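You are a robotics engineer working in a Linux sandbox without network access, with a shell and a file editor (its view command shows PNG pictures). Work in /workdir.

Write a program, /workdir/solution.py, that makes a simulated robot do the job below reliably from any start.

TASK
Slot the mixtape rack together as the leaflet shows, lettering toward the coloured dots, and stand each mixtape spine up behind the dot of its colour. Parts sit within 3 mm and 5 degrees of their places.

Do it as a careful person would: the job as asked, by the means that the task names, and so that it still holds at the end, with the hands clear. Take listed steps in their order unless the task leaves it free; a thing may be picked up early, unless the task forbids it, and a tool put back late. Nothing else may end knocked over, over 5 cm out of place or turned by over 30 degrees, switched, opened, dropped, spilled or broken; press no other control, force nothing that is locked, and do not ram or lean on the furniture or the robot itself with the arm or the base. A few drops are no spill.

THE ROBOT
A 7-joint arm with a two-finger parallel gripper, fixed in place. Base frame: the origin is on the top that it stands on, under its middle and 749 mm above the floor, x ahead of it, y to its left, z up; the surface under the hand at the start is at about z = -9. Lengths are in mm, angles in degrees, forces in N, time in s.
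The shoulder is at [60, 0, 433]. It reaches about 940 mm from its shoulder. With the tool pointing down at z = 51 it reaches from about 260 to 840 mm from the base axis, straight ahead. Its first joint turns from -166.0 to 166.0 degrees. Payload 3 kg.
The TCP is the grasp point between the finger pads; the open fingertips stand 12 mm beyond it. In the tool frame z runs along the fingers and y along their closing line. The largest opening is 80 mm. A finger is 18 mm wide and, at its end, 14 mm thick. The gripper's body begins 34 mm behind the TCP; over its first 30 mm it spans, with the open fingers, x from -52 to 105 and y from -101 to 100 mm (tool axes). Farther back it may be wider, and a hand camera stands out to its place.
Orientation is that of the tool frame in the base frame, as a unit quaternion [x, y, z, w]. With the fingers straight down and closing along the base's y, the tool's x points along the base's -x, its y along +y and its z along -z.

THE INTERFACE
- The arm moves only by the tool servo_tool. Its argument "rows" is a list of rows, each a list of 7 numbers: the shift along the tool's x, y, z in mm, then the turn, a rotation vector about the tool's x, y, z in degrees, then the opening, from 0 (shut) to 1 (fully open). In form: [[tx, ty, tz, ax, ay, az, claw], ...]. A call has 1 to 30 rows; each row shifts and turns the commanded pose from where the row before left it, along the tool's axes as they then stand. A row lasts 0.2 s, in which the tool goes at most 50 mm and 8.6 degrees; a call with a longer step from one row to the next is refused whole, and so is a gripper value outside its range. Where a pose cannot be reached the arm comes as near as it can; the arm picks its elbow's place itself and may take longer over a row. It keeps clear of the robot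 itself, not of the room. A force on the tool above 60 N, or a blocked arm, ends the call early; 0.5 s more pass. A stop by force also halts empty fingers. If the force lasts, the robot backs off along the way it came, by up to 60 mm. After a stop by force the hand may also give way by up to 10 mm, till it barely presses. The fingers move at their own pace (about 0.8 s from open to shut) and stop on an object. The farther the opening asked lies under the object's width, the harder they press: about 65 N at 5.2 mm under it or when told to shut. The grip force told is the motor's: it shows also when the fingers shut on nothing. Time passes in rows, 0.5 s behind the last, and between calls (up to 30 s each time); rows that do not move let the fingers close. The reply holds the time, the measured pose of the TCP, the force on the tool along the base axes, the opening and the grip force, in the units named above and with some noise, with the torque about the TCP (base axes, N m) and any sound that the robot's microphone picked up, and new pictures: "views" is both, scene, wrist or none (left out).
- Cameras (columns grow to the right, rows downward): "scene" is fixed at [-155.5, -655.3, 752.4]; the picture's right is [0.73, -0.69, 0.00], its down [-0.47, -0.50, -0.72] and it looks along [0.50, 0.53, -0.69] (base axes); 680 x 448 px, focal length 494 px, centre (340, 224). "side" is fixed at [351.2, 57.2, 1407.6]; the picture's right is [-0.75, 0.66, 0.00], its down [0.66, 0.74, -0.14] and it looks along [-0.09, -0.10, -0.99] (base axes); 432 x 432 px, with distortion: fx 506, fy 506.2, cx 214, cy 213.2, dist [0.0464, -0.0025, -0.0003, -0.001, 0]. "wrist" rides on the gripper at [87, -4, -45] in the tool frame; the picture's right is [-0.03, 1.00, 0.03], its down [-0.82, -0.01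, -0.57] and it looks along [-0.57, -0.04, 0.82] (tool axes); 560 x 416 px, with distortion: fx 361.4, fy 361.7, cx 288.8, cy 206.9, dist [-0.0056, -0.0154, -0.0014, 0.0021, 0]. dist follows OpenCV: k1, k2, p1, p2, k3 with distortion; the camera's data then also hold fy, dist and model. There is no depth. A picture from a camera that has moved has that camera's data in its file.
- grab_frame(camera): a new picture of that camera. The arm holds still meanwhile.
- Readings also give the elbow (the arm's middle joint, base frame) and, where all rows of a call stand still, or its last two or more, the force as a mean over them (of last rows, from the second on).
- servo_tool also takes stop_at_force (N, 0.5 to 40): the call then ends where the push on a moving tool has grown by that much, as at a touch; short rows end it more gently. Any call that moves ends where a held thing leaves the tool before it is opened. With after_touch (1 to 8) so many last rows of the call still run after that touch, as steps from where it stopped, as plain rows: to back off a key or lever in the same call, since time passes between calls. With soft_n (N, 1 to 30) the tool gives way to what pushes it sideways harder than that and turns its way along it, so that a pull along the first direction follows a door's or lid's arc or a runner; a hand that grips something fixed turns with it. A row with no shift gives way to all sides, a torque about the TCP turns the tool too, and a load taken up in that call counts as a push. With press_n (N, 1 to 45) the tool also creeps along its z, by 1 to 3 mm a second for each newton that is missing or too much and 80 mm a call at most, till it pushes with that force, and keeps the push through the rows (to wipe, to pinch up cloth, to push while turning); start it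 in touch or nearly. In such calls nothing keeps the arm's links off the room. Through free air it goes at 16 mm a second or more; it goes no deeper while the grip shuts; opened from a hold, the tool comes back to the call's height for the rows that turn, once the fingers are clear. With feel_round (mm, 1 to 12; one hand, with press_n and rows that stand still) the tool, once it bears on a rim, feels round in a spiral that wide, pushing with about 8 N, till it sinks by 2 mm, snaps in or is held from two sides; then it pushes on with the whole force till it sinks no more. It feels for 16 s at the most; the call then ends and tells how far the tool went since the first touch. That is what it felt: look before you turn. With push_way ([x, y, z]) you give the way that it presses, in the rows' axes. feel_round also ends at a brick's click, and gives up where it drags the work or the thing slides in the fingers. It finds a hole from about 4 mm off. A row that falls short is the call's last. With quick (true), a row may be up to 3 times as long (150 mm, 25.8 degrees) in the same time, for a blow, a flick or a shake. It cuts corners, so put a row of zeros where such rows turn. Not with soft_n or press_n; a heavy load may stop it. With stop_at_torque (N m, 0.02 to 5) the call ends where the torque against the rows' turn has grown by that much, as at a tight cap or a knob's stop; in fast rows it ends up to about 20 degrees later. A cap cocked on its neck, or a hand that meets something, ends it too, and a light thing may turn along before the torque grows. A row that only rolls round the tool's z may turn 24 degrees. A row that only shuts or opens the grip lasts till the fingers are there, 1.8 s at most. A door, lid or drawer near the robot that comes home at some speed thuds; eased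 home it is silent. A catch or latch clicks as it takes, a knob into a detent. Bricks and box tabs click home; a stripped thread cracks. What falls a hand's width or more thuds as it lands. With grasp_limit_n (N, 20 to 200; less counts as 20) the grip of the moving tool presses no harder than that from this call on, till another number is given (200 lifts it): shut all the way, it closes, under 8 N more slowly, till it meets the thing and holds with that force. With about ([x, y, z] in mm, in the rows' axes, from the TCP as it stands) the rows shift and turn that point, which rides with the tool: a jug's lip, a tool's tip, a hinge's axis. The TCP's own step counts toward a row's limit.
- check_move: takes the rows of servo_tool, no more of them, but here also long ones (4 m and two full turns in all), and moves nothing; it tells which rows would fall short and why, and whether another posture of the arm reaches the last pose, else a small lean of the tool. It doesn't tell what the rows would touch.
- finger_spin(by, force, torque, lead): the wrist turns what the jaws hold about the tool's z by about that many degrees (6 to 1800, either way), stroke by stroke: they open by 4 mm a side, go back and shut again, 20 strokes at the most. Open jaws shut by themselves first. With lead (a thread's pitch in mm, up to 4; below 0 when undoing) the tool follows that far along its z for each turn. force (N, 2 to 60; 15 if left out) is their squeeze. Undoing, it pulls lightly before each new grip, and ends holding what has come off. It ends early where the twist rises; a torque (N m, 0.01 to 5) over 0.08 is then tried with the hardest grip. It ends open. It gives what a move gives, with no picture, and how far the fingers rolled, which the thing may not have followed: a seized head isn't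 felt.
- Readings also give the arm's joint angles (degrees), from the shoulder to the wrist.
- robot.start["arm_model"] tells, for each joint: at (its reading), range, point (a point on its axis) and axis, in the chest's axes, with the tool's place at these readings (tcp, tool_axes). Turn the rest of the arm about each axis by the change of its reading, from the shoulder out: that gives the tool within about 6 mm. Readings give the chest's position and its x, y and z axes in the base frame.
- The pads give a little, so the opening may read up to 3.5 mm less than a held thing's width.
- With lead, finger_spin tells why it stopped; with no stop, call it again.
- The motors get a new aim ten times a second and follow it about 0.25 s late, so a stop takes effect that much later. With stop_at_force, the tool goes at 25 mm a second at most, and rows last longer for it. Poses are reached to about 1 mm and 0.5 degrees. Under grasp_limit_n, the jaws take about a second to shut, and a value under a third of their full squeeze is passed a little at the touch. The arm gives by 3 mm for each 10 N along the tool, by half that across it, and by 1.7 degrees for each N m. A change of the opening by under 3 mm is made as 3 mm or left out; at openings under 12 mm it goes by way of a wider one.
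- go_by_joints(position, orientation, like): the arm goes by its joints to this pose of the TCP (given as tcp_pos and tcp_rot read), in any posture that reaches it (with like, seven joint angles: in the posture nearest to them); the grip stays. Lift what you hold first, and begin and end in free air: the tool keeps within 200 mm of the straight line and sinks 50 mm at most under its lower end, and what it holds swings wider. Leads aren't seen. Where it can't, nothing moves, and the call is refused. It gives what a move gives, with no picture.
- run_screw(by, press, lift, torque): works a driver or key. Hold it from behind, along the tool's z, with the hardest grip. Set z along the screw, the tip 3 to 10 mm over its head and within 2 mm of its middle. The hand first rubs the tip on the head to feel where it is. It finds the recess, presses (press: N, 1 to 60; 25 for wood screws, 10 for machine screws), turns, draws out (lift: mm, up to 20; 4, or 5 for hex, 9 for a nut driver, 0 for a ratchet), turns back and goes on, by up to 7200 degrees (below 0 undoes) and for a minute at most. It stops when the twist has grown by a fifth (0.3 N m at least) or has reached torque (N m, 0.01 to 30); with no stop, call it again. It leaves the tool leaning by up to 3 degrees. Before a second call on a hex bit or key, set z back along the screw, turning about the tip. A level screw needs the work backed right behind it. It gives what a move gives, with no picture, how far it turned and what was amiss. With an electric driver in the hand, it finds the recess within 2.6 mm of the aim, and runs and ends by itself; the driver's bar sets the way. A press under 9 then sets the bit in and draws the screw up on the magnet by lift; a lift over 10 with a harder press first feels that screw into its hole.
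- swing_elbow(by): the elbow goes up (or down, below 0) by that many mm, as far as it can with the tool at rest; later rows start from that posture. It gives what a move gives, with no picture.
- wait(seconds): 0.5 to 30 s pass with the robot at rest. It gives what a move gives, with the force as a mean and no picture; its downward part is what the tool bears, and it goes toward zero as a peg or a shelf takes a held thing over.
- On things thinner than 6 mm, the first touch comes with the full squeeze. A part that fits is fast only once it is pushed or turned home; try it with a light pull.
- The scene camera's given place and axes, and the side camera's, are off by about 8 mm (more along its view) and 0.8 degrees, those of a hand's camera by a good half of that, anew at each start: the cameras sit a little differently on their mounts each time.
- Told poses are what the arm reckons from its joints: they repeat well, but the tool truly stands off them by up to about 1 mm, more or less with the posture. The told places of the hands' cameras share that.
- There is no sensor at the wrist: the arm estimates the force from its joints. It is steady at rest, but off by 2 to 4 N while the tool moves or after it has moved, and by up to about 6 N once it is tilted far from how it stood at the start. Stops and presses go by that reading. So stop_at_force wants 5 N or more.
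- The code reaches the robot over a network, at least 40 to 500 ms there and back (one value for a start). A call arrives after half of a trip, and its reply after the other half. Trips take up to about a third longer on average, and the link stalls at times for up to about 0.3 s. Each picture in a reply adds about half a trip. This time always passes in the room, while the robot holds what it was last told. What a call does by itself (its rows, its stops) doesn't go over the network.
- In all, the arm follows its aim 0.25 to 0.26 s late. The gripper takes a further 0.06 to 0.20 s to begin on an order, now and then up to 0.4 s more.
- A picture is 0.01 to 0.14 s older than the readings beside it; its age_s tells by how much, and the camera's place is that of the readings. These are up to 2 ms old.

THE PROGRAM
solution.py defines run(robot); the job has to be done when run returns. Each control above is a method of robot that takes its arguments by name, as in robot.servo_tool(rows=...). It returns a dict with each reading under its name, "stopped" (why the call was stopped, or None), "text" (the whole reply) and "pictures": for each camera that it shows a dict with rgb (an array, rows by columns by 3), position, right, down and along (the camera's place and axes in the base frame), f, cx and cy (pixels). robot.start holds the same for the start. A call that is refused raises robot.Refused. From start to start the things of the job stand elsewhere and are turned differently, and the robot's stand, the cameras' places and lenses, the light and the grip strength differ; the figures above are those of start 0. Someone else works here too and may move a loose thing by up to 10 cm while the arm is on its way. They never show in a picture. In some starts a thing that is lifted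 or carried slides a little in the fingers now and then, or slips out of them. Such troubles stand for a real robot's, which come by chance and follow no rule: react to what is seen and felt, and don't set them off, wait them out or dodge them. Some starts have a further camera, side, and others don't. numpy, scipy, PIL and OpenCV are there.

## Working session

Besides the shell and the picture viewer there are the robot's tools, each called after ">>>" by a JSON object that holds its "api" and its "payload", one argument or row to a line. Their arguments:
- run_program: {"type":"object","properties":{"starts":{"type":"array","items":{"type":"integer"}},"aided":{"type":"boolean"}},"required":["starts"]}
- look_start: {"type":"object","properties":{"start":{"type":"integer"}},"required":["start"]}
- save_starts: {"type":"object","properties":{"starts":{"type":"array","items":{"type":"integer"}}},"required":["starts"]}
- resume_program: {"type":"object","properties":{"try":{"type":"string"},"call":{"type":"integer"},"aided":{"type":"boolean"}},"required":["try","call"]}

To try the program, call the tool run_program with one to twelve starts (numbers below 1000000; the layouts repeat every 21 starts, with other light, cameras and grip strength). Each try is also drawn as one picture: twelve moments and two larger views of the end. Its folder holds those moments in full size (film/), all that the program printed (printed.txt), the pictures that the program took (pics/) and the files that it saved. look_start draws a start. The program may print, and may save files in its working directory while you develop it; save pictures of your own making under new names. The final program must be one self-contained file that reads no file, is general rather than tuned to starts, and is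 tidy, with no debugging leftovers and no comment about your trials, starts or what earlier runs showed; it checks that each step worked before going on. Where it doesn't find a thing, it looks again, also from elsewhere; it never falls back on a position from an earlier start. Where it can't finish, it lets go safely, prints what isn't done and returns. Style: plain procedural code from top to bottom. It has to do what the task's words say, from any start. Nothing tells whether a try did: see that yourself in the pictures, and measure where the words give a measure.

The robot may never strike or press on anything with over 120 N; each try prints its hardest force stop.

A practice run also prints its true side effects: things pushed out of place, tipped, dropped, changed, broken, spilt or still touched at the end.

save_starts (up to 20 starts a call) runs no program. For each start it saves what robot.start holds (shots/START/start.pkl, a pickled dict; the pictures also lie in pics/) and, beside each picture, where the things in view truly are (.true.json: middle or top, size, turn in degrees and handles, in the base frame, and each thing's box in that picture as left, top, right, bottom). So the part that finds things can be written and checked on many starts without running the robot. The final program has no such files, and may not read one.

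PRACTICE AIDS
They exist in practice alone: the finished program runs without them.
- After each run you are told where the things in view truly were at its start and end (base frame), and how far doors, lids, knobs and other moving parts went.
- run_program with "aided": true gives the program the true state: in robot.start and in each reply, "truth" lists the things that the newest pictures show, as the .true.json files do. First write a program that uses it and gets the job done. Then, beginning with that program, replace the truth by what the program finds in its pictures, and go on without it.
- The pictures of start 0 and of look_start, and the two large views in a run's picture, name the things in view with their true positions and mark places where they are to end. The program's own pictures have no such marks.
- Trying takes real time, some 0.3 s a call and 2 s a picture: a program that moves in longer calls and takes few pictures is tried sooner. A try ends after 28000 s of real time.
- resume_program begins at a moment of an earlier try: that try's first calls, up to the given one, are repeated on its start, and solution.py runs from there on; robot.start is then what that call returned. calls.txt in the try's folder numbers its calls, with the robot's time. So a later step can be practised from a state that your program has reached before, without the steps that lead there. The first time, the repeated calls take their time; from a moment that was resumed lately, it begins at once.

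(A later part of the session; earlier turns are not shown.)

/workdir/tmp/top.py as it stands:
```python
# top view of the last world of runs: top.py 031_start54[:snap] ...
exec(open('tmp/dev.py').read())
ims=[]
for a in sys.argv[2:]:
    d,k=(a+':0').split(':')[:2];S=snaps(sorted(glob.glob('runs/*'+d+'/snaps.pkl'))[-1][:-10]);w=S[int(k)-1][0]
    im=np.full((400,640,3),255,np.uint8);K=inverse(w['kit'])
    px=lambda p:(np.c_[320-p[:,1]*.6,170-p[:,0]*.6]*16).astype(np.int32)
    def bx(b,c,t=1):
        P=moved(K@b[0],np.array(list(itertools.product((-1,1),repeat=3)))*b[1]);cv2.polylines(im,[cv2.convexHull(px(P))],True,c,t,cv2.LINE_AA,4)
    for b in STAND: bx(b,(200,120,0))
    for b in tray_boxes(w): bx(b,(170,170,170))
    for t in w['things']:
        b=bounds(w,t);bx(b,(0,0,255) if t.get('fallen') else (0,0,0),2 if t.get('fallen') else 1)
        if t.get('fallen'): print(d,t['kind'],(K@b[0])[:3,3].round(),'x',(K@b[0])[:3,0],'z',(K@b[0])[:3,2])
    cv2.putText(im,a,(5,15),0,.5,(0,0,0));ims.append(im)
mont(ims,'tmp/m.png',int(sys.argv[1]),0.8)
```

```bash
cd /workdir; for s in 114 115 117 118 119; do echo == $s; awk '/^DROP/{f=1} f' runs/036_start$s/log.txt | grep -e '!!' -e TROUBLE -e UNKNOWN -e DROP -e 'stand up' -e dragged -e missed -e '^take' -e width -e lifted | grep -v -e thud -e "don't hold" -e short | cut -c1-120 | head -22; done; python3 tmp/top.py 2 start114 start118
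```

```text
== 114
DROP sign [74.7 -3.0 154.8 0.3 3.6 87.1]
TROUBLE the sign no grip
TROUBLE the sign no grip
TROUBLE the sign no grip
TROUBLE the sign no grip
== 115
DROP sign [-3.8 -1.9 154.9 -1.2 0.5 88.1]
UNKNOWN rack sign [301.0, -249.0, 102.0] -95.0 0 [53.0, 151.0]
TROUBLE the sign it is not where it was [201.4 -423.0 304.2 160.6 -77.6 6.2]
UNKNOWN rack sign [301.0, -249.0, 102.0] -95.0 0 [53.0, 151.0]
take sign [-15.0 0.0 90.2 -180.0 0.0 0.0] 0.0 0 8 3.8
  width 5.9 5.9 [0.4, -0.7, 0.7]
  lifted [0.2, -0.3, -1.4] 5.9 None
take rail [0.0 0.0 30.3 -180.0 0.0 0.0] -0.0 1 8 0.5
  width 5.1 5.9 [0.4, -0.1, -0.1]
  lifted [1.1, 1.4, -0.1] 5.1 None
DROP rail [-21.5 -0.3 154.2 1.5 -0.5 91.0]
UNKNOWN front rail [319.0, -249.0, 70.0] -92.0 0 [53.0, 88.0]
TROUBLE the front rail it is not where it was [343.8 -24.1 313.0 -178.7 10.1 16.4]
UNKNOWN front rail [319.0, -249.0, 70.0] -92.0 0 [53.0, 88.0]
take rail [0.0 -0.0 30.3 -180.0 0.0 0.0] -25.0 1 8 6.5
  width 5.9 5.9 [2.1, 1.1, 1.4]
  lifted [-0.8, 1.6, 0.7] 5.9 None
take tape [35.0 0.0 63.7 -0.0 -150.0 -0.0] -0.0 1 8 11.5
  width 16.6 16.6 [0.4, 0.9, 4.5]
  lifted [1.1, 0.4, -0.7] 16.6 None
== 117
DROP sign [46.6 1.2 155.1 -2.1 -2.4 89.3]
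take sign [0.0 0.0 85.3 0.0 180.0 0.0] -0.0 0 8 2.2
  width 5.8 5.6 [-0.5, 0.6, 0.0]
  lifted [-1.5, -0.5, -3.7] 5.8 None
take rail [-90.0 0.0 30.0 179.3 -0.0 15.7] 0.0 1 8 7.7
  width 5.0 5.6 [-0.1, -0.1, -1.5]
  lifted [-1.8, 0.4, -1.2] 5.0 None
DROP rail [-37.5 -0.8 150.6 -1.2 3.2 87.7]
take rail [1.8 -0.0 31.5 173.9 -0.0 46.6] -25.0 1 8 14.2
  width 5.8 5.6 [-3.5, 1.0, -0.6]
  lifted [-1.0, -0.4, -1.8] 5.4 None
take tape [-7.0 0.0 60.3 -180.0 0.0 0.0] -0.0 1 8 10.1
  width 15.8 15.8 [-1.1, -0.8, -1.8]
  lifted [-2.3, 0.2, -2.7] 15.8 None
== 118
DROP sign [27.7 2.5 155.1 4.2 0.4 91.6]
UNKNOWN rack sign [529.0, 74.0, 99.0] -140.0 0 [52.0, 146.0]
TROUBLE the sign it is not where it was [318.5 -430.2 302.1 119.4 -128.6 12.9]
UNKNOWN rack sign [529.0, 74.0, 99.0] -140.0 0 [52.0, 146.0]
TROUBLE the sign it is not where it was [406.9 -409.2 302.2 119.0 -128.5 12.8]
UNKNOWN rack sign [529.0, 74.0, 99.0] -140.0 0 [52.0, 146.0]
take sign [0.0 0.0 86.1 0.0 180.0 0.0] -0.0 0 8 0.6
  missed [0.4 0.1 0.7 -0.1 0.2 0.0] 0.0 [-0.9, -1.3, -1.7]
TROUBLE the sign the fingers did not get round it [474.0 -213.3 94.8 60.4 -169.3 -1.4]
UNKNOWN rack sign [529.0, 74.0, 99.0] -140.0 0 [52.0, 146.0]
TROUBLE the sign it is not where it was [873.1 255.7 348.8 -56.0 153.7 3.5]
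UNKNOWN rack sign [529.0, 74.0, 99.0] -140.0 0 [52.0, 146.0]
TROUBLE the sign it is not where it was [319.0 -539.0 300.0 119.3 -128.4 12.8]
UNKNOWN rack sign [529.0, 74.0, 99.0] -140.0 0 [52.0, 146.0]
TROUBLE the sign it is not where it was [318.6 -429.7 302.1 119.3 -128.6 12.7]
UNKNOWN rack sign [529.0, 74.0, 99.0] -140.0 0 [52.0, 146.0]
take sign [30.0 0.0 86.1 0.0 180.0 0.0] 0.0 0 8 1.8
  missed [0.3 -0.1 -0.2 -0.1 -0.3 0.1] 0.0 [0.3, -0.9, 0.5]
TROUBLE the sign the fingers did not get round it [283.4 -237.8 94.0 -77.3 -161.8 1.3]
UNKNOWN rack sign [529.0, 74.0, 99.0] -140.0 0 [52.0, 146.0]
take sign [15.0 0.0 86.1 0.0 180.0 0.0] -0.0 0 8 0.7
  missed [0.0 0.3 0.7 -0.0 -0.4 -0.2] 0.0 [-0.2, -0.9, 0.0]
== 119
DROP sign [62.0 -3.6 154.8 -0.9 2.5 88.5]
UNKNOWN rack sign [397.0, -16.0, 83.0] 93.0 0 [33.0, 132.0]
take rail [105.0 0.0 33.2 -0.0 -150.0 -0.0] 0.0 0 8 15.7
  width 5.5 5.9 [2.0, -1.3, -0.3]
  lifted [2.3, -1.5, -2.5] 5.1 None
DROP rail [-18.5 3.1 154.7 -3.8 3.0 -83.1]
take rail [-120.0 0.0 30.3 -180.0 0.0 0.0] -0.0 1 8 22.7
  width 5.1 5.9 [-0.4, -0.1, 1.7]
  lifted [-0.2, -0.4, -4.4] 5.1 None
take tape [-7.0 0.0 63.7 0.0 170.0 0.0] -0.0 1 8 3.4
  width 16.8 16.6 [0.8, -0.1, 2.5]
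  lifted [0.1, 0.6, -3.9] 16.8 None
start114 sign [146. -11.  15.] x [-0.06  1.    0.02] z [ 0.93  0.07 -0.36]
start118 sign [-242.  490.   37.] x [0.   1.   0.01] z [ 0.26 -0.01  0.96]
```

```bash
cd /workdir && wc -l src/* && cat build.sh && cat tmp/devtail.py && ls runs | tail -20
```

```text
    59 src/a_head.py
    72 src/b_shapes.py
   233 src/c_fit.py
   229 src/d_find.py
   111 src/e_arm.py
   205 src/f_move.py
   287 src/g_survey.py
   245 src/h_grasp.py
   558 src/i_work.py
  1999 total
#!/bin/bash
cd /workdir
if [ "$1" = final ]; then cat src/[a-z]_*.py | grep -v '#dev$' > solution.py; else cat src/[a-z]_*.py tmp/devtail.py > solution.py; fi
python3 -c "import ast;ast.parse(open('solution.py').read())"; python3 -m pyflakes solution.py 2>/dev/null; wc -l solution.py


DEV = {'truth':[]}
KIND={'rack divider':'divider','front rail':'rail','rack sign':'sign','tape rack base':'base'}
def log(*a):
    np.set_printoptions(suppress=True,precision=1,linewidth=170,formatter={'float_kind':lambda x:'%.1f'%x})
    with open("log.txt","a") as f: print(*[("STOP" if isinstance(x,str) and "as much as was asked" in x else round(float(x),3) if isinstance(x,(float,np.floating)) else x) for x in a],file=f)
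def dump(world,views):
    import pickle
    V=[{k:(x.astype(np.float16) if k=='image' else x) for k,x in v.items() if k not in('edges','lines')} for v in views]
    pickle.dump(dict(views=V,ordered=True,world={k:x for k,x in world.items() if k!='reply'},truth=DEV['robot'].start.get('truth')),open('survey.pkl','wb'))
def snap(robot,world):
    import pickle
    r=robot.grab_frame(camera="wrist");DEV['truth']=r.get('truth') or []
    v=wrist_view(world, r["pictures"]["wrist"], world["reply"]["gripper_width"]);DEV['n']=DEV.get('n',0)+1
    log(' snap',DEV['n'],'t',world['reply']['time_s'])
    with open('snaps.pkl','ab') as f: T=[{k:x for k,x in t.items() if k not in('form','colours')} for t in world['things']];pickle.dump(({k:x for k,x in world.items() if k!='reply'}|{'truth':DEV['truth'],'things':T,'base':T[0] if T else None},v['width']),f)
    return v
def _kind(t): return KIND.get(t['name'],'tape' if t['name'].endswith('mixtape') else None)
def true_error(world,part):
    P=world['tool']@bounds(world,part)[0]
    e=[(moved(inverse(P),[t['centre']])[0],t['tilt'],np.ptp(t['foot_top_z'])-size_of(world,part['kind'])[2]) for t in DEV['truth'] if _kind(t)==part['kind']]
    if e: log('  true',*min(e,key=lambda x:np.linalg.norm(x[0])))
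def true_changes(world):
    for t in DEV['truth']:
        if _kind(t) and min([np.linalg.norm(bounds(world,x)[0][:3,3]-t['centre']) for x in world['things'] if x['kind']==_kind(t)]+[999])>4: log('UNKNOWN',t['name'],t['centre'],t['yaw'],t['tilt'],t['foot_top_z'])
_note=note
def note(world,reply,aim):
    _note(world,reply,aim)
    x={k:v for k,v in reply.items() if k not in DEV['robot'].start and k!='stops so far' and 'allow' not in k and 'mean' not in k and 'as much as' not in str(v)}
    if x: log('  !!',reply['time_s'],str(x)[:150],reply['tcp_pos'])

_run=run
def run(robot):
    import time
    t=time.time()
    try: _run(robot)
    except SystemError: print('gave up')
    r=robot.grab_frame(camera='scene')
    import pickle;pickle.dump(r.get('truth'),open('end.pkl','wb'));log('END real',round(time.time()-t),'cpu',round(time.process_time()))

DROPS={'sign':(1,),'rail':(1,)};STOP='tape'
def dev_drop(robot,world,part,job):
    k=part['kind'];seen=DEV.setdefault('jobs'+k,[])
    if k==STOP: raise SystemError
    if job['name'] in seen: return
    seen.append(job['name'])
    if len(seen) in DROPS.get(k,()) and not part.get('fallen'):
        rng=np.random.default_rng(int(abs(world['tool'][0,3])))
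        A=world['aim'];P=A@part['pose'];d=(seats(world,job)[0]-P)[:3,3]*[1,1,0];d=unit(d)*min(np.linalg.norm(d),330)*rng.uniform(0.05,0.75)
        if k=='tape' and len(seen) in (1,3): d=np.array([0,0,-rng.uniform(20,70)])
        if k in('sign','rail'): d=unit(d)*rng.uniform(20,170)+[0,0,1e-3]
        g=shift(*d+[0,0,15])@shift(*A[:3,3])@turn(*P[:3,:3]@(rng.uniform(-1,1,3)*([5,3,3] if d[2] else [6,6,12 if k in('tape','divider') else 2])))@shift(*-A[:3,3])@A
        slide(robot,world,(g,10),stop_at_force=15);log('DROP',k,six_of(inverse(world['kit'])@world['tool']@part['pose']));set_opening(robot,world,40);set_opening(robot,world,0)
def dev_trouble():
    DEV['troubles']=DEV.get('troubles',0)+1
    if DEV['troubles']>20: raise SystemError
034_start106
034_start107
034_start108
034_start109
034_start111
034_start112
034_start116
035_start104
035_start105
035_start107
035_start108
035_start112
035_start113
035_start114
035_start116
036_start114
036_start115
036_start117
036_start118
036_start119
```

```bash
cd /workdir && cat src/g_survey.py
```

```text
# ---------------------------------------------------------------- looking round

# Views of the kit: the point looked at in the base's frame, the distance, the bearing and the slant.
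BASE_VIEWS = [(10, 0, 370, 180, 8), (-10, 0, 350, 0, 12)]
PART_VIEWS = [(0, 270, 340, 0, 12), (0, 230, 360, -90, 22), (0, -210, 340, -90, 22), (0, -300, 340, 0, 12),
              (0, -250, 360, 90, 22), (0, 210, 340, 90, 22)]
ALL_SIDES = (0, 90, 180, -90)


def base_in(world, view, near):
    """The bare base as one picture of the hand camera shows it near a point, or None."""
    scales = world["scale"] * np.array([0.94, 0.98, 1.02, 1.06])
    for likeness, pose, scale in base_candidates(view, near, 400, range(0, 180, 3), scales, 3)[:4]:
        eye = view["camera"][:3, 3]
        base = guess("base", shift(*(pose[:3, 3] - eye) * (world["scale"] / scale - 1)) @ pose, (6, 6, 15, 0.7, 0.7, 2))
        fit(world, [view], [base], reaches=(5, 5, 3, 3, 2, 2))
        log("base_in", round(likeness, 2), round(base["match"], 2), round(base["shown"]), six_of(base["pose"]))  #dev
        if likeness > 0.35 and base["match"] > 0.65 and base["shown"] > 100:
            return base["pose"]
    return None


def find_base(robot, world):
    """Looks where the fixed cameras suggest the base, and then all round."""
    hints = [base_candidates(view_of(robot.grab_frame(camera=name)["pictures"][name]), (300, 0, 0), 720,
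                             range(0, 180, 4), [world["scale"]], 4)[0]
             for name in robot.start["pictures"] if name != "wrist"]
    places = [pose for _, pose, _ in sorted(hints, key=lambda hint: -hint[0])]
    for place in places + [turn(z=angle) @ shift(x=430) for angle in (0, -40, 40, -80, 80)]:
        outward = np.degrees(np.arctan2(place[1, 3], place[0, 3]))
        bearing = heading(place) + 180 * (np.cos(np.radians(heading(place) - outward)) < 0)
        view = look(robot, world, place[:3, 3], 430, bearing, 15)
        pose = base_in(world, view, place[:3, 3]) if view else None
        if pose is not None:
            return pose, view
    raise Trouble("the rack's base is nowhere to be seen")


def patch_colours(world, views, points):
    """The colours at some points, for each picture that shows most of them."""
    seen = [visible(world, view, points, world["things"]) for view in views]
    return [colours_at(view, project(view, points[None, shown]))[0] + 1
            for view, shown in zip(views, seen) if shown.mean() > 0.6]


def ring_colour(world, views, base, bay, radius):
    """The colour on a circle round the middle of a bay's dot."""
    angles = np.arange(12) * np.pi / 6
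    ring = np.c_[DOT_X + radius * np.cos(angles), bay + radius * np.sin(angles), np.full(12, BASE_TOP)]
    return typical(patch_colours(world, views, moved(base, ring * world["scale"])))


def typical(patches):
    """The usual colour of a patch, from those pictures in which glare washes it out least."""
    colours = sorted((np.median(patch, 0) for patch in patches), key=lambda colour: -np.ptp(np.log(colour)))
    return np.median(colours[:2], 0) if colours else np.ones(3)


def dottiness(world, views, base):
    return np.median([np.ptp(np.log(ring_colour(world, views, base, bay, 2) / ring_colour(world, views, base, bay, 7.5)))
                      for bay in BAYS])


def views_of(robot, world, frame, plan):
    views = [look(robot, world, moved(frame, [(x, y, 30)])[0], distance, heading(frame) + bearing, slant)
             for x, y, distance, bearing, slant in plan]
    return [view for view in views if view]


def calibrated(world, views, scale):
    """Copies of the world and the views with base, scale and camera mount fitted, beginning with a guess of the scale."""
    world, views = dict(world, scale=scale), [dict(view) for view in views]
    base, hits = guess("base", world["kit"], BASE_SPREAD), []
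    for number, view in enumerate(views):
        pose = base_in(world, view, world["kit"][:3, 3])
        if pose is not None:
            alone = guess("base", pose @ turn(z=180 * (apart(pose, world["kit"])[1] > 90)), BASE_SPREAD)
            hits += [(number, 0, dict(hit, thing=base)) for _, _, hit in all_hits(world, [view], [alone], [], 2)]
    for reach in (100, 10, 2):
        adjust(world, views, [base], hits, reach, True)
    fit(world, views, [base], reaches=(4, 2.5, 2), calibrate=True)
    log("calibrated", scale, round(world["scale"], 3), round(base["pose"][2, 3], 1), round(base["match"], 3))  #dev
    return dict(world, base=base, things=[base], level=base["pose"][2, 3]), views


def measure_base(robot, world):
    """Finds the base and its front, and measures on it the kit's scale and how the hand camera truly sits."""
    pose, view = find_base(robot, world)
    pose = max((pose, pose @ turn(z=180)), key=lambda way_round: dottiness(world, [view], way_round))
    kit = shift(*pose[:3, 3]) @ turn(z=heading(pose))
    world.update(kit=kit, floor=kit[2, 3] + 125)
    views = [view] + views_of(robot, world, kit, BASE_VIEWS)
    best, views = max((calibrated(world, views, scale) for scale in np.arange(0.91, 1.04, 0.02)),
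                      key=lambda trial: trial[0]["base"]["match"])
    if len(views) < 2 or best["base"]["match"] < 0.7:
        raise Trouble("the pictures of the base don't agree")
    world.update(best, floor=best["level"] + 125)
    return views


def feel_level(robot, world, views):
    """Touches a rib of the base, which gives its height more surely than the pictures do, and fits the camera to that."""
    base = world["base"]
    find_parts(world, views, 0.55)
    world.update(floor=world["level"], headroom=TRAVEL_HEIGHT)
    rib = base["pose"] @ shift(0, BAYS[3] / 2 * world["scale"], RIB_TOP * world["scale"])
    error = press(robot, world, base, rib, 8, 26)
    log("level", world["level"], "touch", error)  #dev
    world["mount"] = shift(*np.mean([view["tool"][2, :3] for view in views], 0) * error) @ world["mount"]
    for view in views:
        view.update(slack=np.eye(4), camera=view["tool"] @ world["mount"])
    base.update(guess("base", raised(base["pose"], error), (8, 8, 0.3, 0.1, 0.1, 3)))
    fit(world, views, [base], reaches=(7, 5, 3, 5, 3, 2, 2), calibrate=True)
    world.update(things=[base], level=base["pose"][2, 3])


def survey(robot, world):
    """Finds the base, the parts and the colours of the mixtapes and the dots."""
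    views = measure_base(robot, world)
    base, clearest = world["base"], world["base"]["match"]
    views += views_of(robot, world, base["pose"], PART_VIEWS)
    fit(world, views, [base], reaches=(6, 4, 2.5, 2), calibrate=True)
    world["level"] = base["pose"][2, 3]
    feel_level(robot, world, views)
    if base["match"] < clearest - 0.07:
        raise Trouble("the pictures of the base don't agree with what was felt")
    world["good match"] = 0.86 * base["match"]
    for least in (world["good match"], 0.7):
        find_parts(world, views, least)
        fit(world, views, world["things"], reaches=(3, 2, 2), calibrate=True)
    world.update(kit=base["pose"], level=base["pose"][2, 3], floor=base["pose"][2, 3])
    log("mount", six_of(inverse(world["told_mount"]) @ world["mount"]), round(world["scale"], 3), six_of(base["pose"]), [round(float(t["match"]), 2) for t in world["things"]])  #dev
    read_tapes(world, views)
    read_dots(robot, world, views)
    dump(world, views)  #dev


def read_dots(robot, world, views):
    """Takes the dots' colours. In full light two may look alike; they are looked at from all sides, so the hand shades them."""
    base = world["base"]["pose"]
    for count, (slant, bearing) in enumerate(itertools.product((35, 12, 50), (180, 0, 90, -90, 135, -45, 45, -135))):
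        world["dots"] = tints([ring_colour(world, views, base, bay, 1.2) for bay in BAYS])
        unlike, pair = min((np.linalg.norm(world["dots"][a] - world["dots"][b]), (a, b))
                           for a, b in itertools.combinations(range(len(BAYS)), 2))
        log("dots", unlike, pair)  #dev
        if unlike > 0.25:
            break
        x, y = np.array([DOT_X, BAYS[pair[count % 2]]]) * world["scale"]
        views += views_of(robot, world, base, [(x, y, 160, bearing, slant)])


def forget(world, thing):
    world["things"] = [other for other in world["things"] if other is not thing]


def rack_shape(world):
    """The base with all that is set in it, as one shape."""
    back = inverse(placed(world, world["base"], None))
    return shape([dict(part, frame=back @ placed(world, thing, None) @ part["frame"]) for thing in world["things"]
                  if thing is world["base"] or thing.get("job") for part in thing["form"]["prisms"]])


def refit(world, views, thing, spread, nudges=(), least=0.6, enough=0):
    """Measures a thing afresh where it is believed to be and, if it matches poorly, at places nudged from there.

    Tells whether it was found, or None if the pictures don't show enough of it. What is set in the base goes with it.
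    """
    whole = thing is world["base"]
    rides = [other is thing or bool(whole and other.get("job")) for other in world["things"]]
    others = [other for other, along in zip(world["things"], rides) if not along]
    form, pivot = rack_shape(world) if whole else thing["form"], guess(thing["kind"], thing["pose"], 0, thing["held"])["pivot"]
    best = None
    for nudge in [np.eye(4), *nudges]:
        trial = dict(guess(thing["kind"], thing["pose"] @ pivot @ nudge @ inverse(pivot), spread, thing["held"]), form=form)
        fit(world, [dict(view) for view in views], [trial], others, (12, 8, 5, 3, 2) if thing["held"] else (7, 4, 3, 2, 2))
        trial["evidence"] = trial["shown"] * (trial["match"] - 0.5)
        if best is None or trial["evidence"] > best["evidence"] + 0.04 * best["shown"] + 0.7:
            best = trial
        if trial["shown"] < 2 or (trial is best and trial["match"] > 0.87 and (thing["held"] or np.allclose(nudge, np.eye(4)))):
            break
    log("  refit", thing["kind"], "held" * thing["held"], six_of(inverse(thing["pose"] @ pivot) @ best["pose"] @ pivot), round(best["match"], 2), round(best["shown"]))  #dev
    if best["match"] < least or best["shown"] < enough:
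        return None if best["shown"] < max(enough, 15) else False
    change = best["pose"] @ inverse(thing["pose"])
    for other in itertools.compress(world["things"], rides):
        other["pose"] = change @ other["pose"]
    return True


def find_rack(world, views):
    """Measures the base, with all that is set in it, and searches round its place if it matches poorly there."""
    base = world["base"]
    if refit(world, views, base, RACK_SPREAD, AROUND, 0.77) is not False:
        return
    trace(views)
    form = rack_shape(world)
    points, tangents = moved(placed(world, base, None), form["points"][::16]), form["tangents"][::16] @ base["pose"][:3, :3].T
    seen = [visible(world, view, points, [dict(base, form=form)]) for view in views]
    shifts = np.array([shift(x, y) for x, y in itertools.product(range(-114, 115, 3), repeat=2) if np.hypot(x, y) < 115])
    found = []
    for angle in np.arange(-30, 31, 1.5):
        changes = base["pose"] @ shifts @ turn(z=angle) @ inverse(base["pose"])
        likeness = sum(support(view, changes, points[some], tangents[some])[0].sum(1) for view, some in zip(views, seen))
        found.append((likeness.max(), shifts[likeness.argmax()] @ turn(z=angle)))
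    nudges = [nudge for _, nudge in sorted(found, key=lambda entry: -entry[0])[:4]]
    if not (refit(world, views, base, RACK_SPREAD, nudges, 0.5) or refit(world, views, base, RACK_SPREAD, (), 0.35, 900)):
        raise Trouble("the rack can't be found again")


def still_standing(world, views, part, least):
    """Like `refit`, for a part that stood in its holder and may have been knocked aslant."""
    found = refit(world, views, part, STANDING_SPREAD[part["kind"]], AROUND[:4], least, 30)
    if found is False and refit(world, views, part, FALLEN_SPREAD, LEANS, least, 60):
        part["fallen"], found = tilt(part["pose"]) > 3, True
    part["doubted"] = found is False
    return found or refit(world, views, part, STANDING_SPREAD[part["kind"]], AROUND[:4], 0.66, 30)


def take_stock(world, views, least):
    """Brings what is known about the rack and the loose parts into line with new pictures."""
    find_rack(world, views)
    for part in world["things"][1:]:
        if part.get("job"):
            found = part["kind"] != "tape" or refit(world, views, part, (2, 1, 1, 0.7, 1, 1), RIDING_HIGH, 0.45)
        elif part.get("fallen"):
            found = refit(world, views, part, FALLEN_SPREAD, LEANS, least - 0.03, 30)
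        else:
            found = still_standing(world, views, part, least)
        if found is False:
            forget(world, part)
    find_parts(world, views, least, 50)


def read_tapes(world, views):
    """Adds to what is known of each mixtape's colour, from the rims of its spine and ends."""
    along, rim = np.linspace(-0.47, 0.47, 24), (-0.35, 0.35)
    patches = [(along, rim, [1]), ([-0.5], rim, 0.6 + along / 2), ([0.5], rim, 0.6 + along / 2)]
    for tape in parts_of(world, "tape"):
        for patch in patches + [(along, [side], [0.92]) for side in (-0.5, 0.5) if tape.get("fallen")]:
            tape["colours"] = tape.get("colours", []) + patch_colours(world, views, face_points(world, tape, *patch))


def right_way_up(world, views, tape):
    """A mixtape that has fallen, with its frame set so that z points away from its label and to its spine."""
    turned = dict(tape, pose=tape["pose"] @ shift(z=size_of(world, "tape")[2]) @ turn(y=180))
    return max((tape, turned), key=lambda one: max(lettering(world, views, one, side) or 0 for side in (-1, 1))
               + 0.3 * one["pose"][2, 2] ** 3)


def look_round(robot, world, point, bearings, least):
    """Looks at the place under a point from several sides, for parts that have been moved or have fallen."""
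    frame = shift(*point[:2], world["level"]) @ turn(z=heading(world["kit"]))
    views = views_of(robot, world, frame, [(0, 0, 370, bearing, 22) for bearing in bearings])
    for _ in range(4 if views else 0):
        take_stock(world, views, least)
        finds = (find_fallen(world, views, kind, point, least - 0.03) for kind in COUNT if missing(world, kind))
        part = next(filter(None, finds), None) if len(views) > 2 else None
        if part is None:
            break
        world["things"].append(right_way_up(world, views, part) if part["kind"] == "tape" else part)
    read_tapes(world, views)


def face_points(world, part, xs, ys, zs):
    """A grid on a part, given in shares of its length, thickness and height."""
    return moved(part["pose"], np.array(list(itertools.product(xs, ys, zs))) * size_of(world, part["kind"]))


def tints(colours):
    """Hue and saturation, freed of the light's own colour, as points whose distance tells how unlike they are."""
    palest = min(colours, key=lambda colour: np.ptp(np.log(colour)))
    colours = np.array(colours) / (palest if np.ptp(np.log(palest)) < 0.2 else 1)
    red, green, blue = colours.T / colours.max(1)
    points = np.c_[red - (green + blue) / 2, (green - blue) * 0.866]
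    saturation = np.linalg.norm(points, axis=1, keepdims=True)
    return np.c_[points / (saturation + 0.07), 0.7 * saturation]


def lettering(world, views, part, side):
    """How much writing the pictures show on one face of the sign or on a mixtape's label; None if they don't show it."""
    reach, height = (0.28, 0.78) if part["kind"] == "sign" else (0.1, 0.27)
    points = face_points(world, part, np.linspace(-reach, reach, 90), [side / 2], height + np.array([-0.06, 0, 0.06]))
    facing = [view for view in views if unit(view["camera"][:3, 3] - points.mean(0)) @ part["pose"][:3, 1] * side > 0.12]
    contrasts = [abs(np.diff(np.log(patch[:, 0] + 25))).mean() for patch in patch_colours(world, facing, points)]
    return np.median(contrasts) if contrasts else None
```

```bash
cd /workdir && cat src/d_find.py
```

```text
# ---------------------------------------------------------------- finding things

COUNT = {"divider": len(SLOTS), "sign": 1, "rail": 1, "tape": len(BAYS)}
STANDING_SPREAD = {kind: (6, 6, 0.7, 0.15 if kind == "tape" else 2, 0.3, 3) for kind in COUNT}
SEATED_SPREAD = {kind: (2, 1, 0.3, 0.7, 0.3, 1) if kind == "tape" else (2, 2, 2, 2, 1.5, 1.5) for kind in COUNT}
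FALLEN_SPREAD = (6, 6, 6, 6, 6, 6)
BASE_SPREAD = (20, 20, 40, 0.15, 0.15, 3)
RACK_SPREAD = (2, 2, 0.7, 0.1, 0.1, 0.7)
LEAFLET_END = -165


def flat_picture(view, frame, xs, ys):
    """The picture as it lies on a grid in a frame's xy plane, and where the picture covers that grid."""
    spots = project(view, moved(frame, np.stack([*np.meshgrid(xs, ys), np.zeros((len(ys), len(xs)))], -1)))
    return colours_at(view, spots), in_picture(view, spots)


def base_pattern(scale, step):
    """The base from above: light wood with dark ribs, on a darker ground."""
    x, y = np.meshgrid(np.arange(-96, 96) + 0.5, np.arange(-204, 204) + 0.5)
    x, y = abs(x) / scale, y / scale
    rib = (x < 40) & (abs(y) < 172) & (abs(y[..., None] - np.array(BAYS)).min(-1) > 9)
    pattern = np.where((x < 80) & (abs(y) < 185), np.where(rib, 0.3, 1.0), 0.45).astype(np.float32)
    return cv2.resize(pattern, None, fx=1 / step, fy=1 / step, interpolation=cv2.INTER_AREA)


def base_candidates(view, middle, radius, headings, scales, step):
    """Poses round `middle` at which the picture looks like the base, as (likeness, pose, scale), the best first."""
    grid = np.arange(-radius, radius, step) + step / 2
    patterns = [base_pattern(scale, step) for scale in scales]
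    found = []
    for angle in headings:
        frame = shift(*middle) @ turn(z=angle)
        colours, covered = flat_picture(view, frame @ shift(z=BASE_TOP + 3), grid, grid)
        wood = np.sqrt(np.maximum(colours @ np.float32([1, 0.5, -0.7]), 0))
        wood[~covered] = wood[covered].mean() if covered.any() else 0
        wood[::2, ::2] += 1
        for scale, pattern in zip(scales, patterns):
            _, likeness, _, corner = cv2.minMaxLoc(cv2.matchTemplate(wood, pattern, cv2.TM_CCOEFF_NORMED))
            place = np.add(corner, np.divide(pattern.shape[::-1], 2)) * step - radius
            found.append((likeness, frame @ shift(*place), scale))
    return sorted(found, key=lambda entry: -entry[0])


def trace(views):
    """Adds to each view its straight lines and, for each of twelve directions, a map of where edges run that way."""
    for view in [view for view in views if "edges" not in view]:
        bright = 16 * np.sqrt(view["image"])
        dx, dy = (cv2.Sobel(cv2.GaussianBlur(bright, (0, 0), 0.6), cv2.CV_32F, *order) for order in ((1, 0), (0, 1)))
        floor = 6 + 1.5 * np.median(np.hypot(dx, dy).max(2))
        edges = cv2.Canny(np.int16(8 * dx), np.int16(8 * dy), 8 * floor, 12 * floor, L2gradient=True) > 0
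        doubled = np.angle(((dx + 1j * dy) ** 2).sum(2))
        maps = []
        for direction in range(12):
            fitting = edges & (np.cos(doubled + np.pi - direction * np.pi / 6) > 0.8)
            near = np.exp(-(cv2.distanceTransform(np.uint8(~fitting), cv2.DIST_L2, 3) / 1.8) ** 2)
            maps.append(near - cv2.blur(near, (41, 41)))
        lines = [cv2.createLineSegmentDetector().detect(np.uint8(np.minimum(bright[..., k], 255)))[0] for k in range(3)]
        lines = [found.reshape(-1, 2, 2) for found in lines if found is not None]
        view.update(edges=np.array(maps), lines=np.concatenate([np.zeros((1, 2, 2))] + lines))


def support(view, poses, points, tangents):
    """How well edges in a picture bear out these points at each of the poses, and which lie in the picture."""
    spots = project(view, moved(poses, points))
    steps = project(view, moved(poses, points + tangents)) - spots
    inside = in_picture(view, spots)
    direction = np.round(np.arctan2(steps[..., 1], steps[..., 0]) * 12 / np.pi).astype(int) % 12
    spots = np.round(spots * inside[..., None]).astype(int)
    return view["edges"][direction, spots[..., 1], spots[..., 0]] * inside, inside


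def top_lines(world, views, kind):
    """Poses, right but for a shift along the part, that put a part's top edge on a line which the pictures agree on."""
    length, thickness, height = size_of(world, kind)
    ends = np.concatenate([on_level(view, view["lines"], world["level"] + height).reshape(-1, 2, 3) for view in views])
    ends = np.concatenate([ends, ends[:, ::-1]])
    spans = np.linalg.norm(ends[:, 1] - ends[:, 0], axis=1)
    usable = (spans > 35) & (spans < length + 25)
    ends, spans = ends[usable], spans[usable]
    poses = np.tile(np.eye(4), (len(ends), 1, 1))
    poses[:, :3, :3] = about(2, np.arctan2(*(ends[:, 1] - ends[:, 0]).T[1::-1]))
    poses[:, :3, 3] = ends.mean(1)
    poses = poses @ shift(0, thickness / 2, -height)
    points = np.array([(x, y, height) for x in np.linspace(-40, 40, 11) for y in (-thickness / 2, thickness / 2)])
    good, inside = np.sum([support(view, poses, points, [1, 0, 0]) for view in views], (0, 3))
    chosen = []
    for number in np.argsort(-good / (inside + 20) * spans ** 0.1):
        near = [six_of(inverse(poses[other]) @ poses[number]) for other in chosen
                if np.linalg.norm(poses[other, :2, 3] - poses[number, :2, 3]) < length / 3]
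        if not any(abs(six[1]) < 2 and abs((six[5] + 90) % 180 - 90) < 2 for six in near):
            chosen.append(number)
        if len(chosen) == 20 + 3 * COUNT[kind]:
            break
    return [(poses[number], abs(length - spans[number]) / 2 + 6) for number in chosen]


def few_points(world, kind, count):
    """About so many of the points on a part's edges, and the edges' directions there."""
    form = SHAPES[kind]
    index = np.flatnonzero(np.diff(np.floor(np.cumsum(form["weights"]) * count / form["weights"].sum()), prepend=0))
    return form["points"][index] * world["scale"], form["tangents"][index]


def part_candidates(world, views, kind):
    """Places at which a part of this kind seems to stand, as (likeness, part)."""
    form, found = SHAPES[kind], []
    points, tangents = few_points(world, kind, 1.5 * form["weights"].sum())
    for pose, play in top_lines(world, views, kind):
        poses = pose @ np.array([shift(x=x) for x in np.arange(-play, play, 1.5)])
        good = inside = np.zeros(len(poses))
        for view in views:
            seen = ~blocked(form["prisms"][0], placed(world, {"pose": pose}, view), view["camera"][:3, 3], moved(pose, points))
            more_good, more_inside = support(view, poses, points[seen], tangents[seen])
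            good, inside = good + more_good.sum(1), inside + more_inside.sum(1)
        likeness = good / (inside + len(points) / 2)
        found.append((likeness.max(), guess(kind, poses[likeness.argmax()], STANDING_SPREAD[kind])))
    return found


def could_be_there(world, part, beyond):
    """Whether a part is at most so far beyond the tray, and not where the leaflet with its drawings leans."""
    x, y, z = (inverse(world["kit"]) @ bounds(world, part)[0])[:3, 3]
    return abs(x) < 165 + beyond and abs(y) < 410 + beyond and not (x > 185 and y > LEAFLET_END and z > 12)


def find_parts(world, views, least, enough=30):
    """Adds to the known things those of the missing parts that the pictures show standing."""
    trace(views)
    found = [entry for kind in COUNT if missing(world, kind) for entry in part_candidates(world, views, kind)
             if could_be_there(world, entry[1], 110)]
    for likeness, part in sorted(found, key=lambda entry: -entry[0]):
        others = [bounds(world, thing) for thing in world["things"] if not thing["held"]]
        if likeness > 0.12 and missing(world, part["kind"]) and box_gap([np.eye(4)], [bounds(world, part)], others)[0] > 3:
            fit(world, views, [part], world["things"], reaches=(4, 2.5, 2))
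            log("cand", part["kind"], round(likeness, 2), round(part["match"], 2), round(part["shown"]), six_of(part["pose"]))  #dev
            if part["match"] > least and part["shown"] > enough:
                world["things"].append(part)


def lines_in_space(world, views, middle):
    """Straight edges near a point on which the pictures agree and which belong to no known thing, as pairs of ends."""
    sights = [rays(view, view["lines"][np.linalg.norm(np.diff(view["lines"], axis=1)[:, 0], axis=1) > 22]).reshape(-1, 2, 3)
              for view in views]
    found = [np.zeros((0, 2, 3))]
    for (one, ways), (other, others) in itertools.permutations(zip(views, sights), 2):
        eye, other_eye = one["camera"][:3, 3], other["camera"][:3, 3]
        planes = unit(np.cross(others[:, 0], others[:, 1]))
        depths = (planes @ (other_eye - eye))[:, None] / (np.einsum("nkc,mc->nmk", ways, planes) + 1e-9)
        ends = eye + ways[:, None] * depths[..., None]
        near = np.all((abs(ends - [*middle[:2], world["level"] + 75]) < [230, 230, 95]), (2, 3))
        ends, others = ends[near], others[near.nonzero()[1]]
        seen = unit(ends - other_eye)
        off = np.minimum(*(np.linalg.norm(seen - others[:, order], axis=2).sum(1) for order in ([0, 1], [1, 0])))
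        found.append(ends[off < 0.7 * np.linalg.norm(seen[:, 0] - seen[:, 1], axis=1)])
    ends = np.concatenate(found)
    spans = ends[:, 1] - ends[:, 0]
    points = ends[:, :1] + spans[:, None] * np.linspace(0.08, 0.92, 10)[:, None]
    good, inside = np.sum([support(view, np.eye(4), points, unit(spans)[:, None]) for view in views], (0, 3))
    known = cKDTree(np.concatenate([moved(placed(world, thing, None), thing["form"]["points"]) for thing in world["things"]]))
    merit = (good - 12) / (inside + 10) * np.linalg.norm(spans, axis=1) ** 0.3 * (np.median(known.query(points)[0], 1) > 2.5)
    chosen = []
    while len(chosen) < 120 and merit.max(initial=0) > 0:
        best = merit.argmax()
        chosen.append(ends[best])
        beside = np.linalg.norm(np.cross(ends - ends[best, 0], unit(spans[best])), axis=2).max(1)
        merit[(beside < 4) & (np.linalg.norm((ends - ends[best]).mean(1), axis=1) < 25)] = 0
    return chosen


def poses_along(world, kind, ends):
    """Poses that put one of a part's long edges on a line in space, from either end, turned any way about that line."""
    outline, length = SHAPES[kind]["prisms"][0], np.linalg.norm(ends[1] - ends[0])
    line = shift(*ends.mean(0))
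    line[:3, :3] = Rotation.align_vectors([ends[1] - ends[0]], [[1, 0, 0]])[0].as_matrix()
    rolls = line @ np.array([turn(z=flip) @ turn(x=roll) for flip in (0, 180) for roll in range(0, 360, 4)])
    poses = [np.zeros((0, 4, 4))]
    for start, end in zip(outline["from"] * world["scale"], outline["to"] * world["scale"]):
        spare = np.linalg.norm(end - start) - length
        if np.linalg.norm(end - start) > 30 and spare > -15:
            edge = (outline["frame"] @ shift(*(start + end) / 2, outline["half"] * world["scale"])
                    @ turn(z=np.degrees(np.arctan2(*(end - start)[::-1]))))
            poses += [rolls @ shift(x=x) @ inverse(edge) for x in ((1 - spare / 2, spare / 2 - 1) if abs(spare) > 6 else (0,))]
    return np.concatenate(poses)


def could_lie_there(world, part, others):
    """Whether a part is near the tray, and neither inside something solid nor where a closer look has shown nothing."""
    pose, half = bounds(world, part)
    solid = boxes_of(world, world["base"]) + [scaled_box(world, world["kit"], limits) for limits in (TRAY_SLAB, DIVIDER_HOLDER)]
    boxes = [bounds(world, thing) for thing in others[1:] if "tape" in (thing["kind"], part["kind"])] + STAND
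    return (could_be_there(world, part, 300) and box_gap([np.eye(4)], [(pose, half)], boxes)[0] > -6
            and box_gap([np.eye(4)], [(pose, np.ones(3))], solid)[0] > 0
            and not any(apart(pose, other)[0] < 5 and abs(pose[:3, 1] @ other[:3, 1]) > 0.99 for other in world["phantoms"]))


def find_fallen(world, views, kind, middle, least):
    """A part of this kind that the pictures show lying anyhow near a point, or None."""
    points, tangents = few_points(world, kind, 40)
    found = []
    for ends in lines_in_space(world, views, middle):
        poses = poses_along(world, kind, ends)
        poses = poses[moved(poses, points)[..., 2].min(1) > world["level"] - 20]
        if len(poses):
            good, inside = np.sum([support(view, poses, points, tangents) for view in views], (0, 3))
            likeness = good / (inside + len(points))
            found.append((likeness.max(), guess(kind, poses[likeness.argmax()], FALLEN_SPREAD)))
    others = [thing for thing in world["things"] if not thing.get("doubted")]
    ranked = (part for _, part in sorted(found, key=lambda entry: -entry[0]) if could_lie_there(world, part, others))
    parts = list(itertools.islice(ranked, 10))
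    for part in parts:
        fit(world, [dict(view) for view in views], [part], others, reaches=(8, 5, 3, 2, 2))
        log("cand fallen", kind, round(part["match"], 2), round(part["shown"]), bounds(world, part)[0][:3, 3], tilt(part["pose"]))  #dev
    known = [bounds(world, thing)[0] for thing in parts_of(world, kind)]
    parts = [part for part in parts if all(apart(bounds(world, part)[0], pose)[0] > 10 for pose in known)]
    best = max(parts, key=lambda part: part["shown"] * (part["match"] - 0.55), default=None)
    if best and best["match"] > least and best["shown"] > 20:
        return dict(best, fallen=True, stray=True)
    return None


def parts_of(world, kind):
    return [thing for thing in world["things"] if thing["kind"] == kind]


def missing(world, kind):
    return COUNT[kind] - len(parts_of(world, kind))
```

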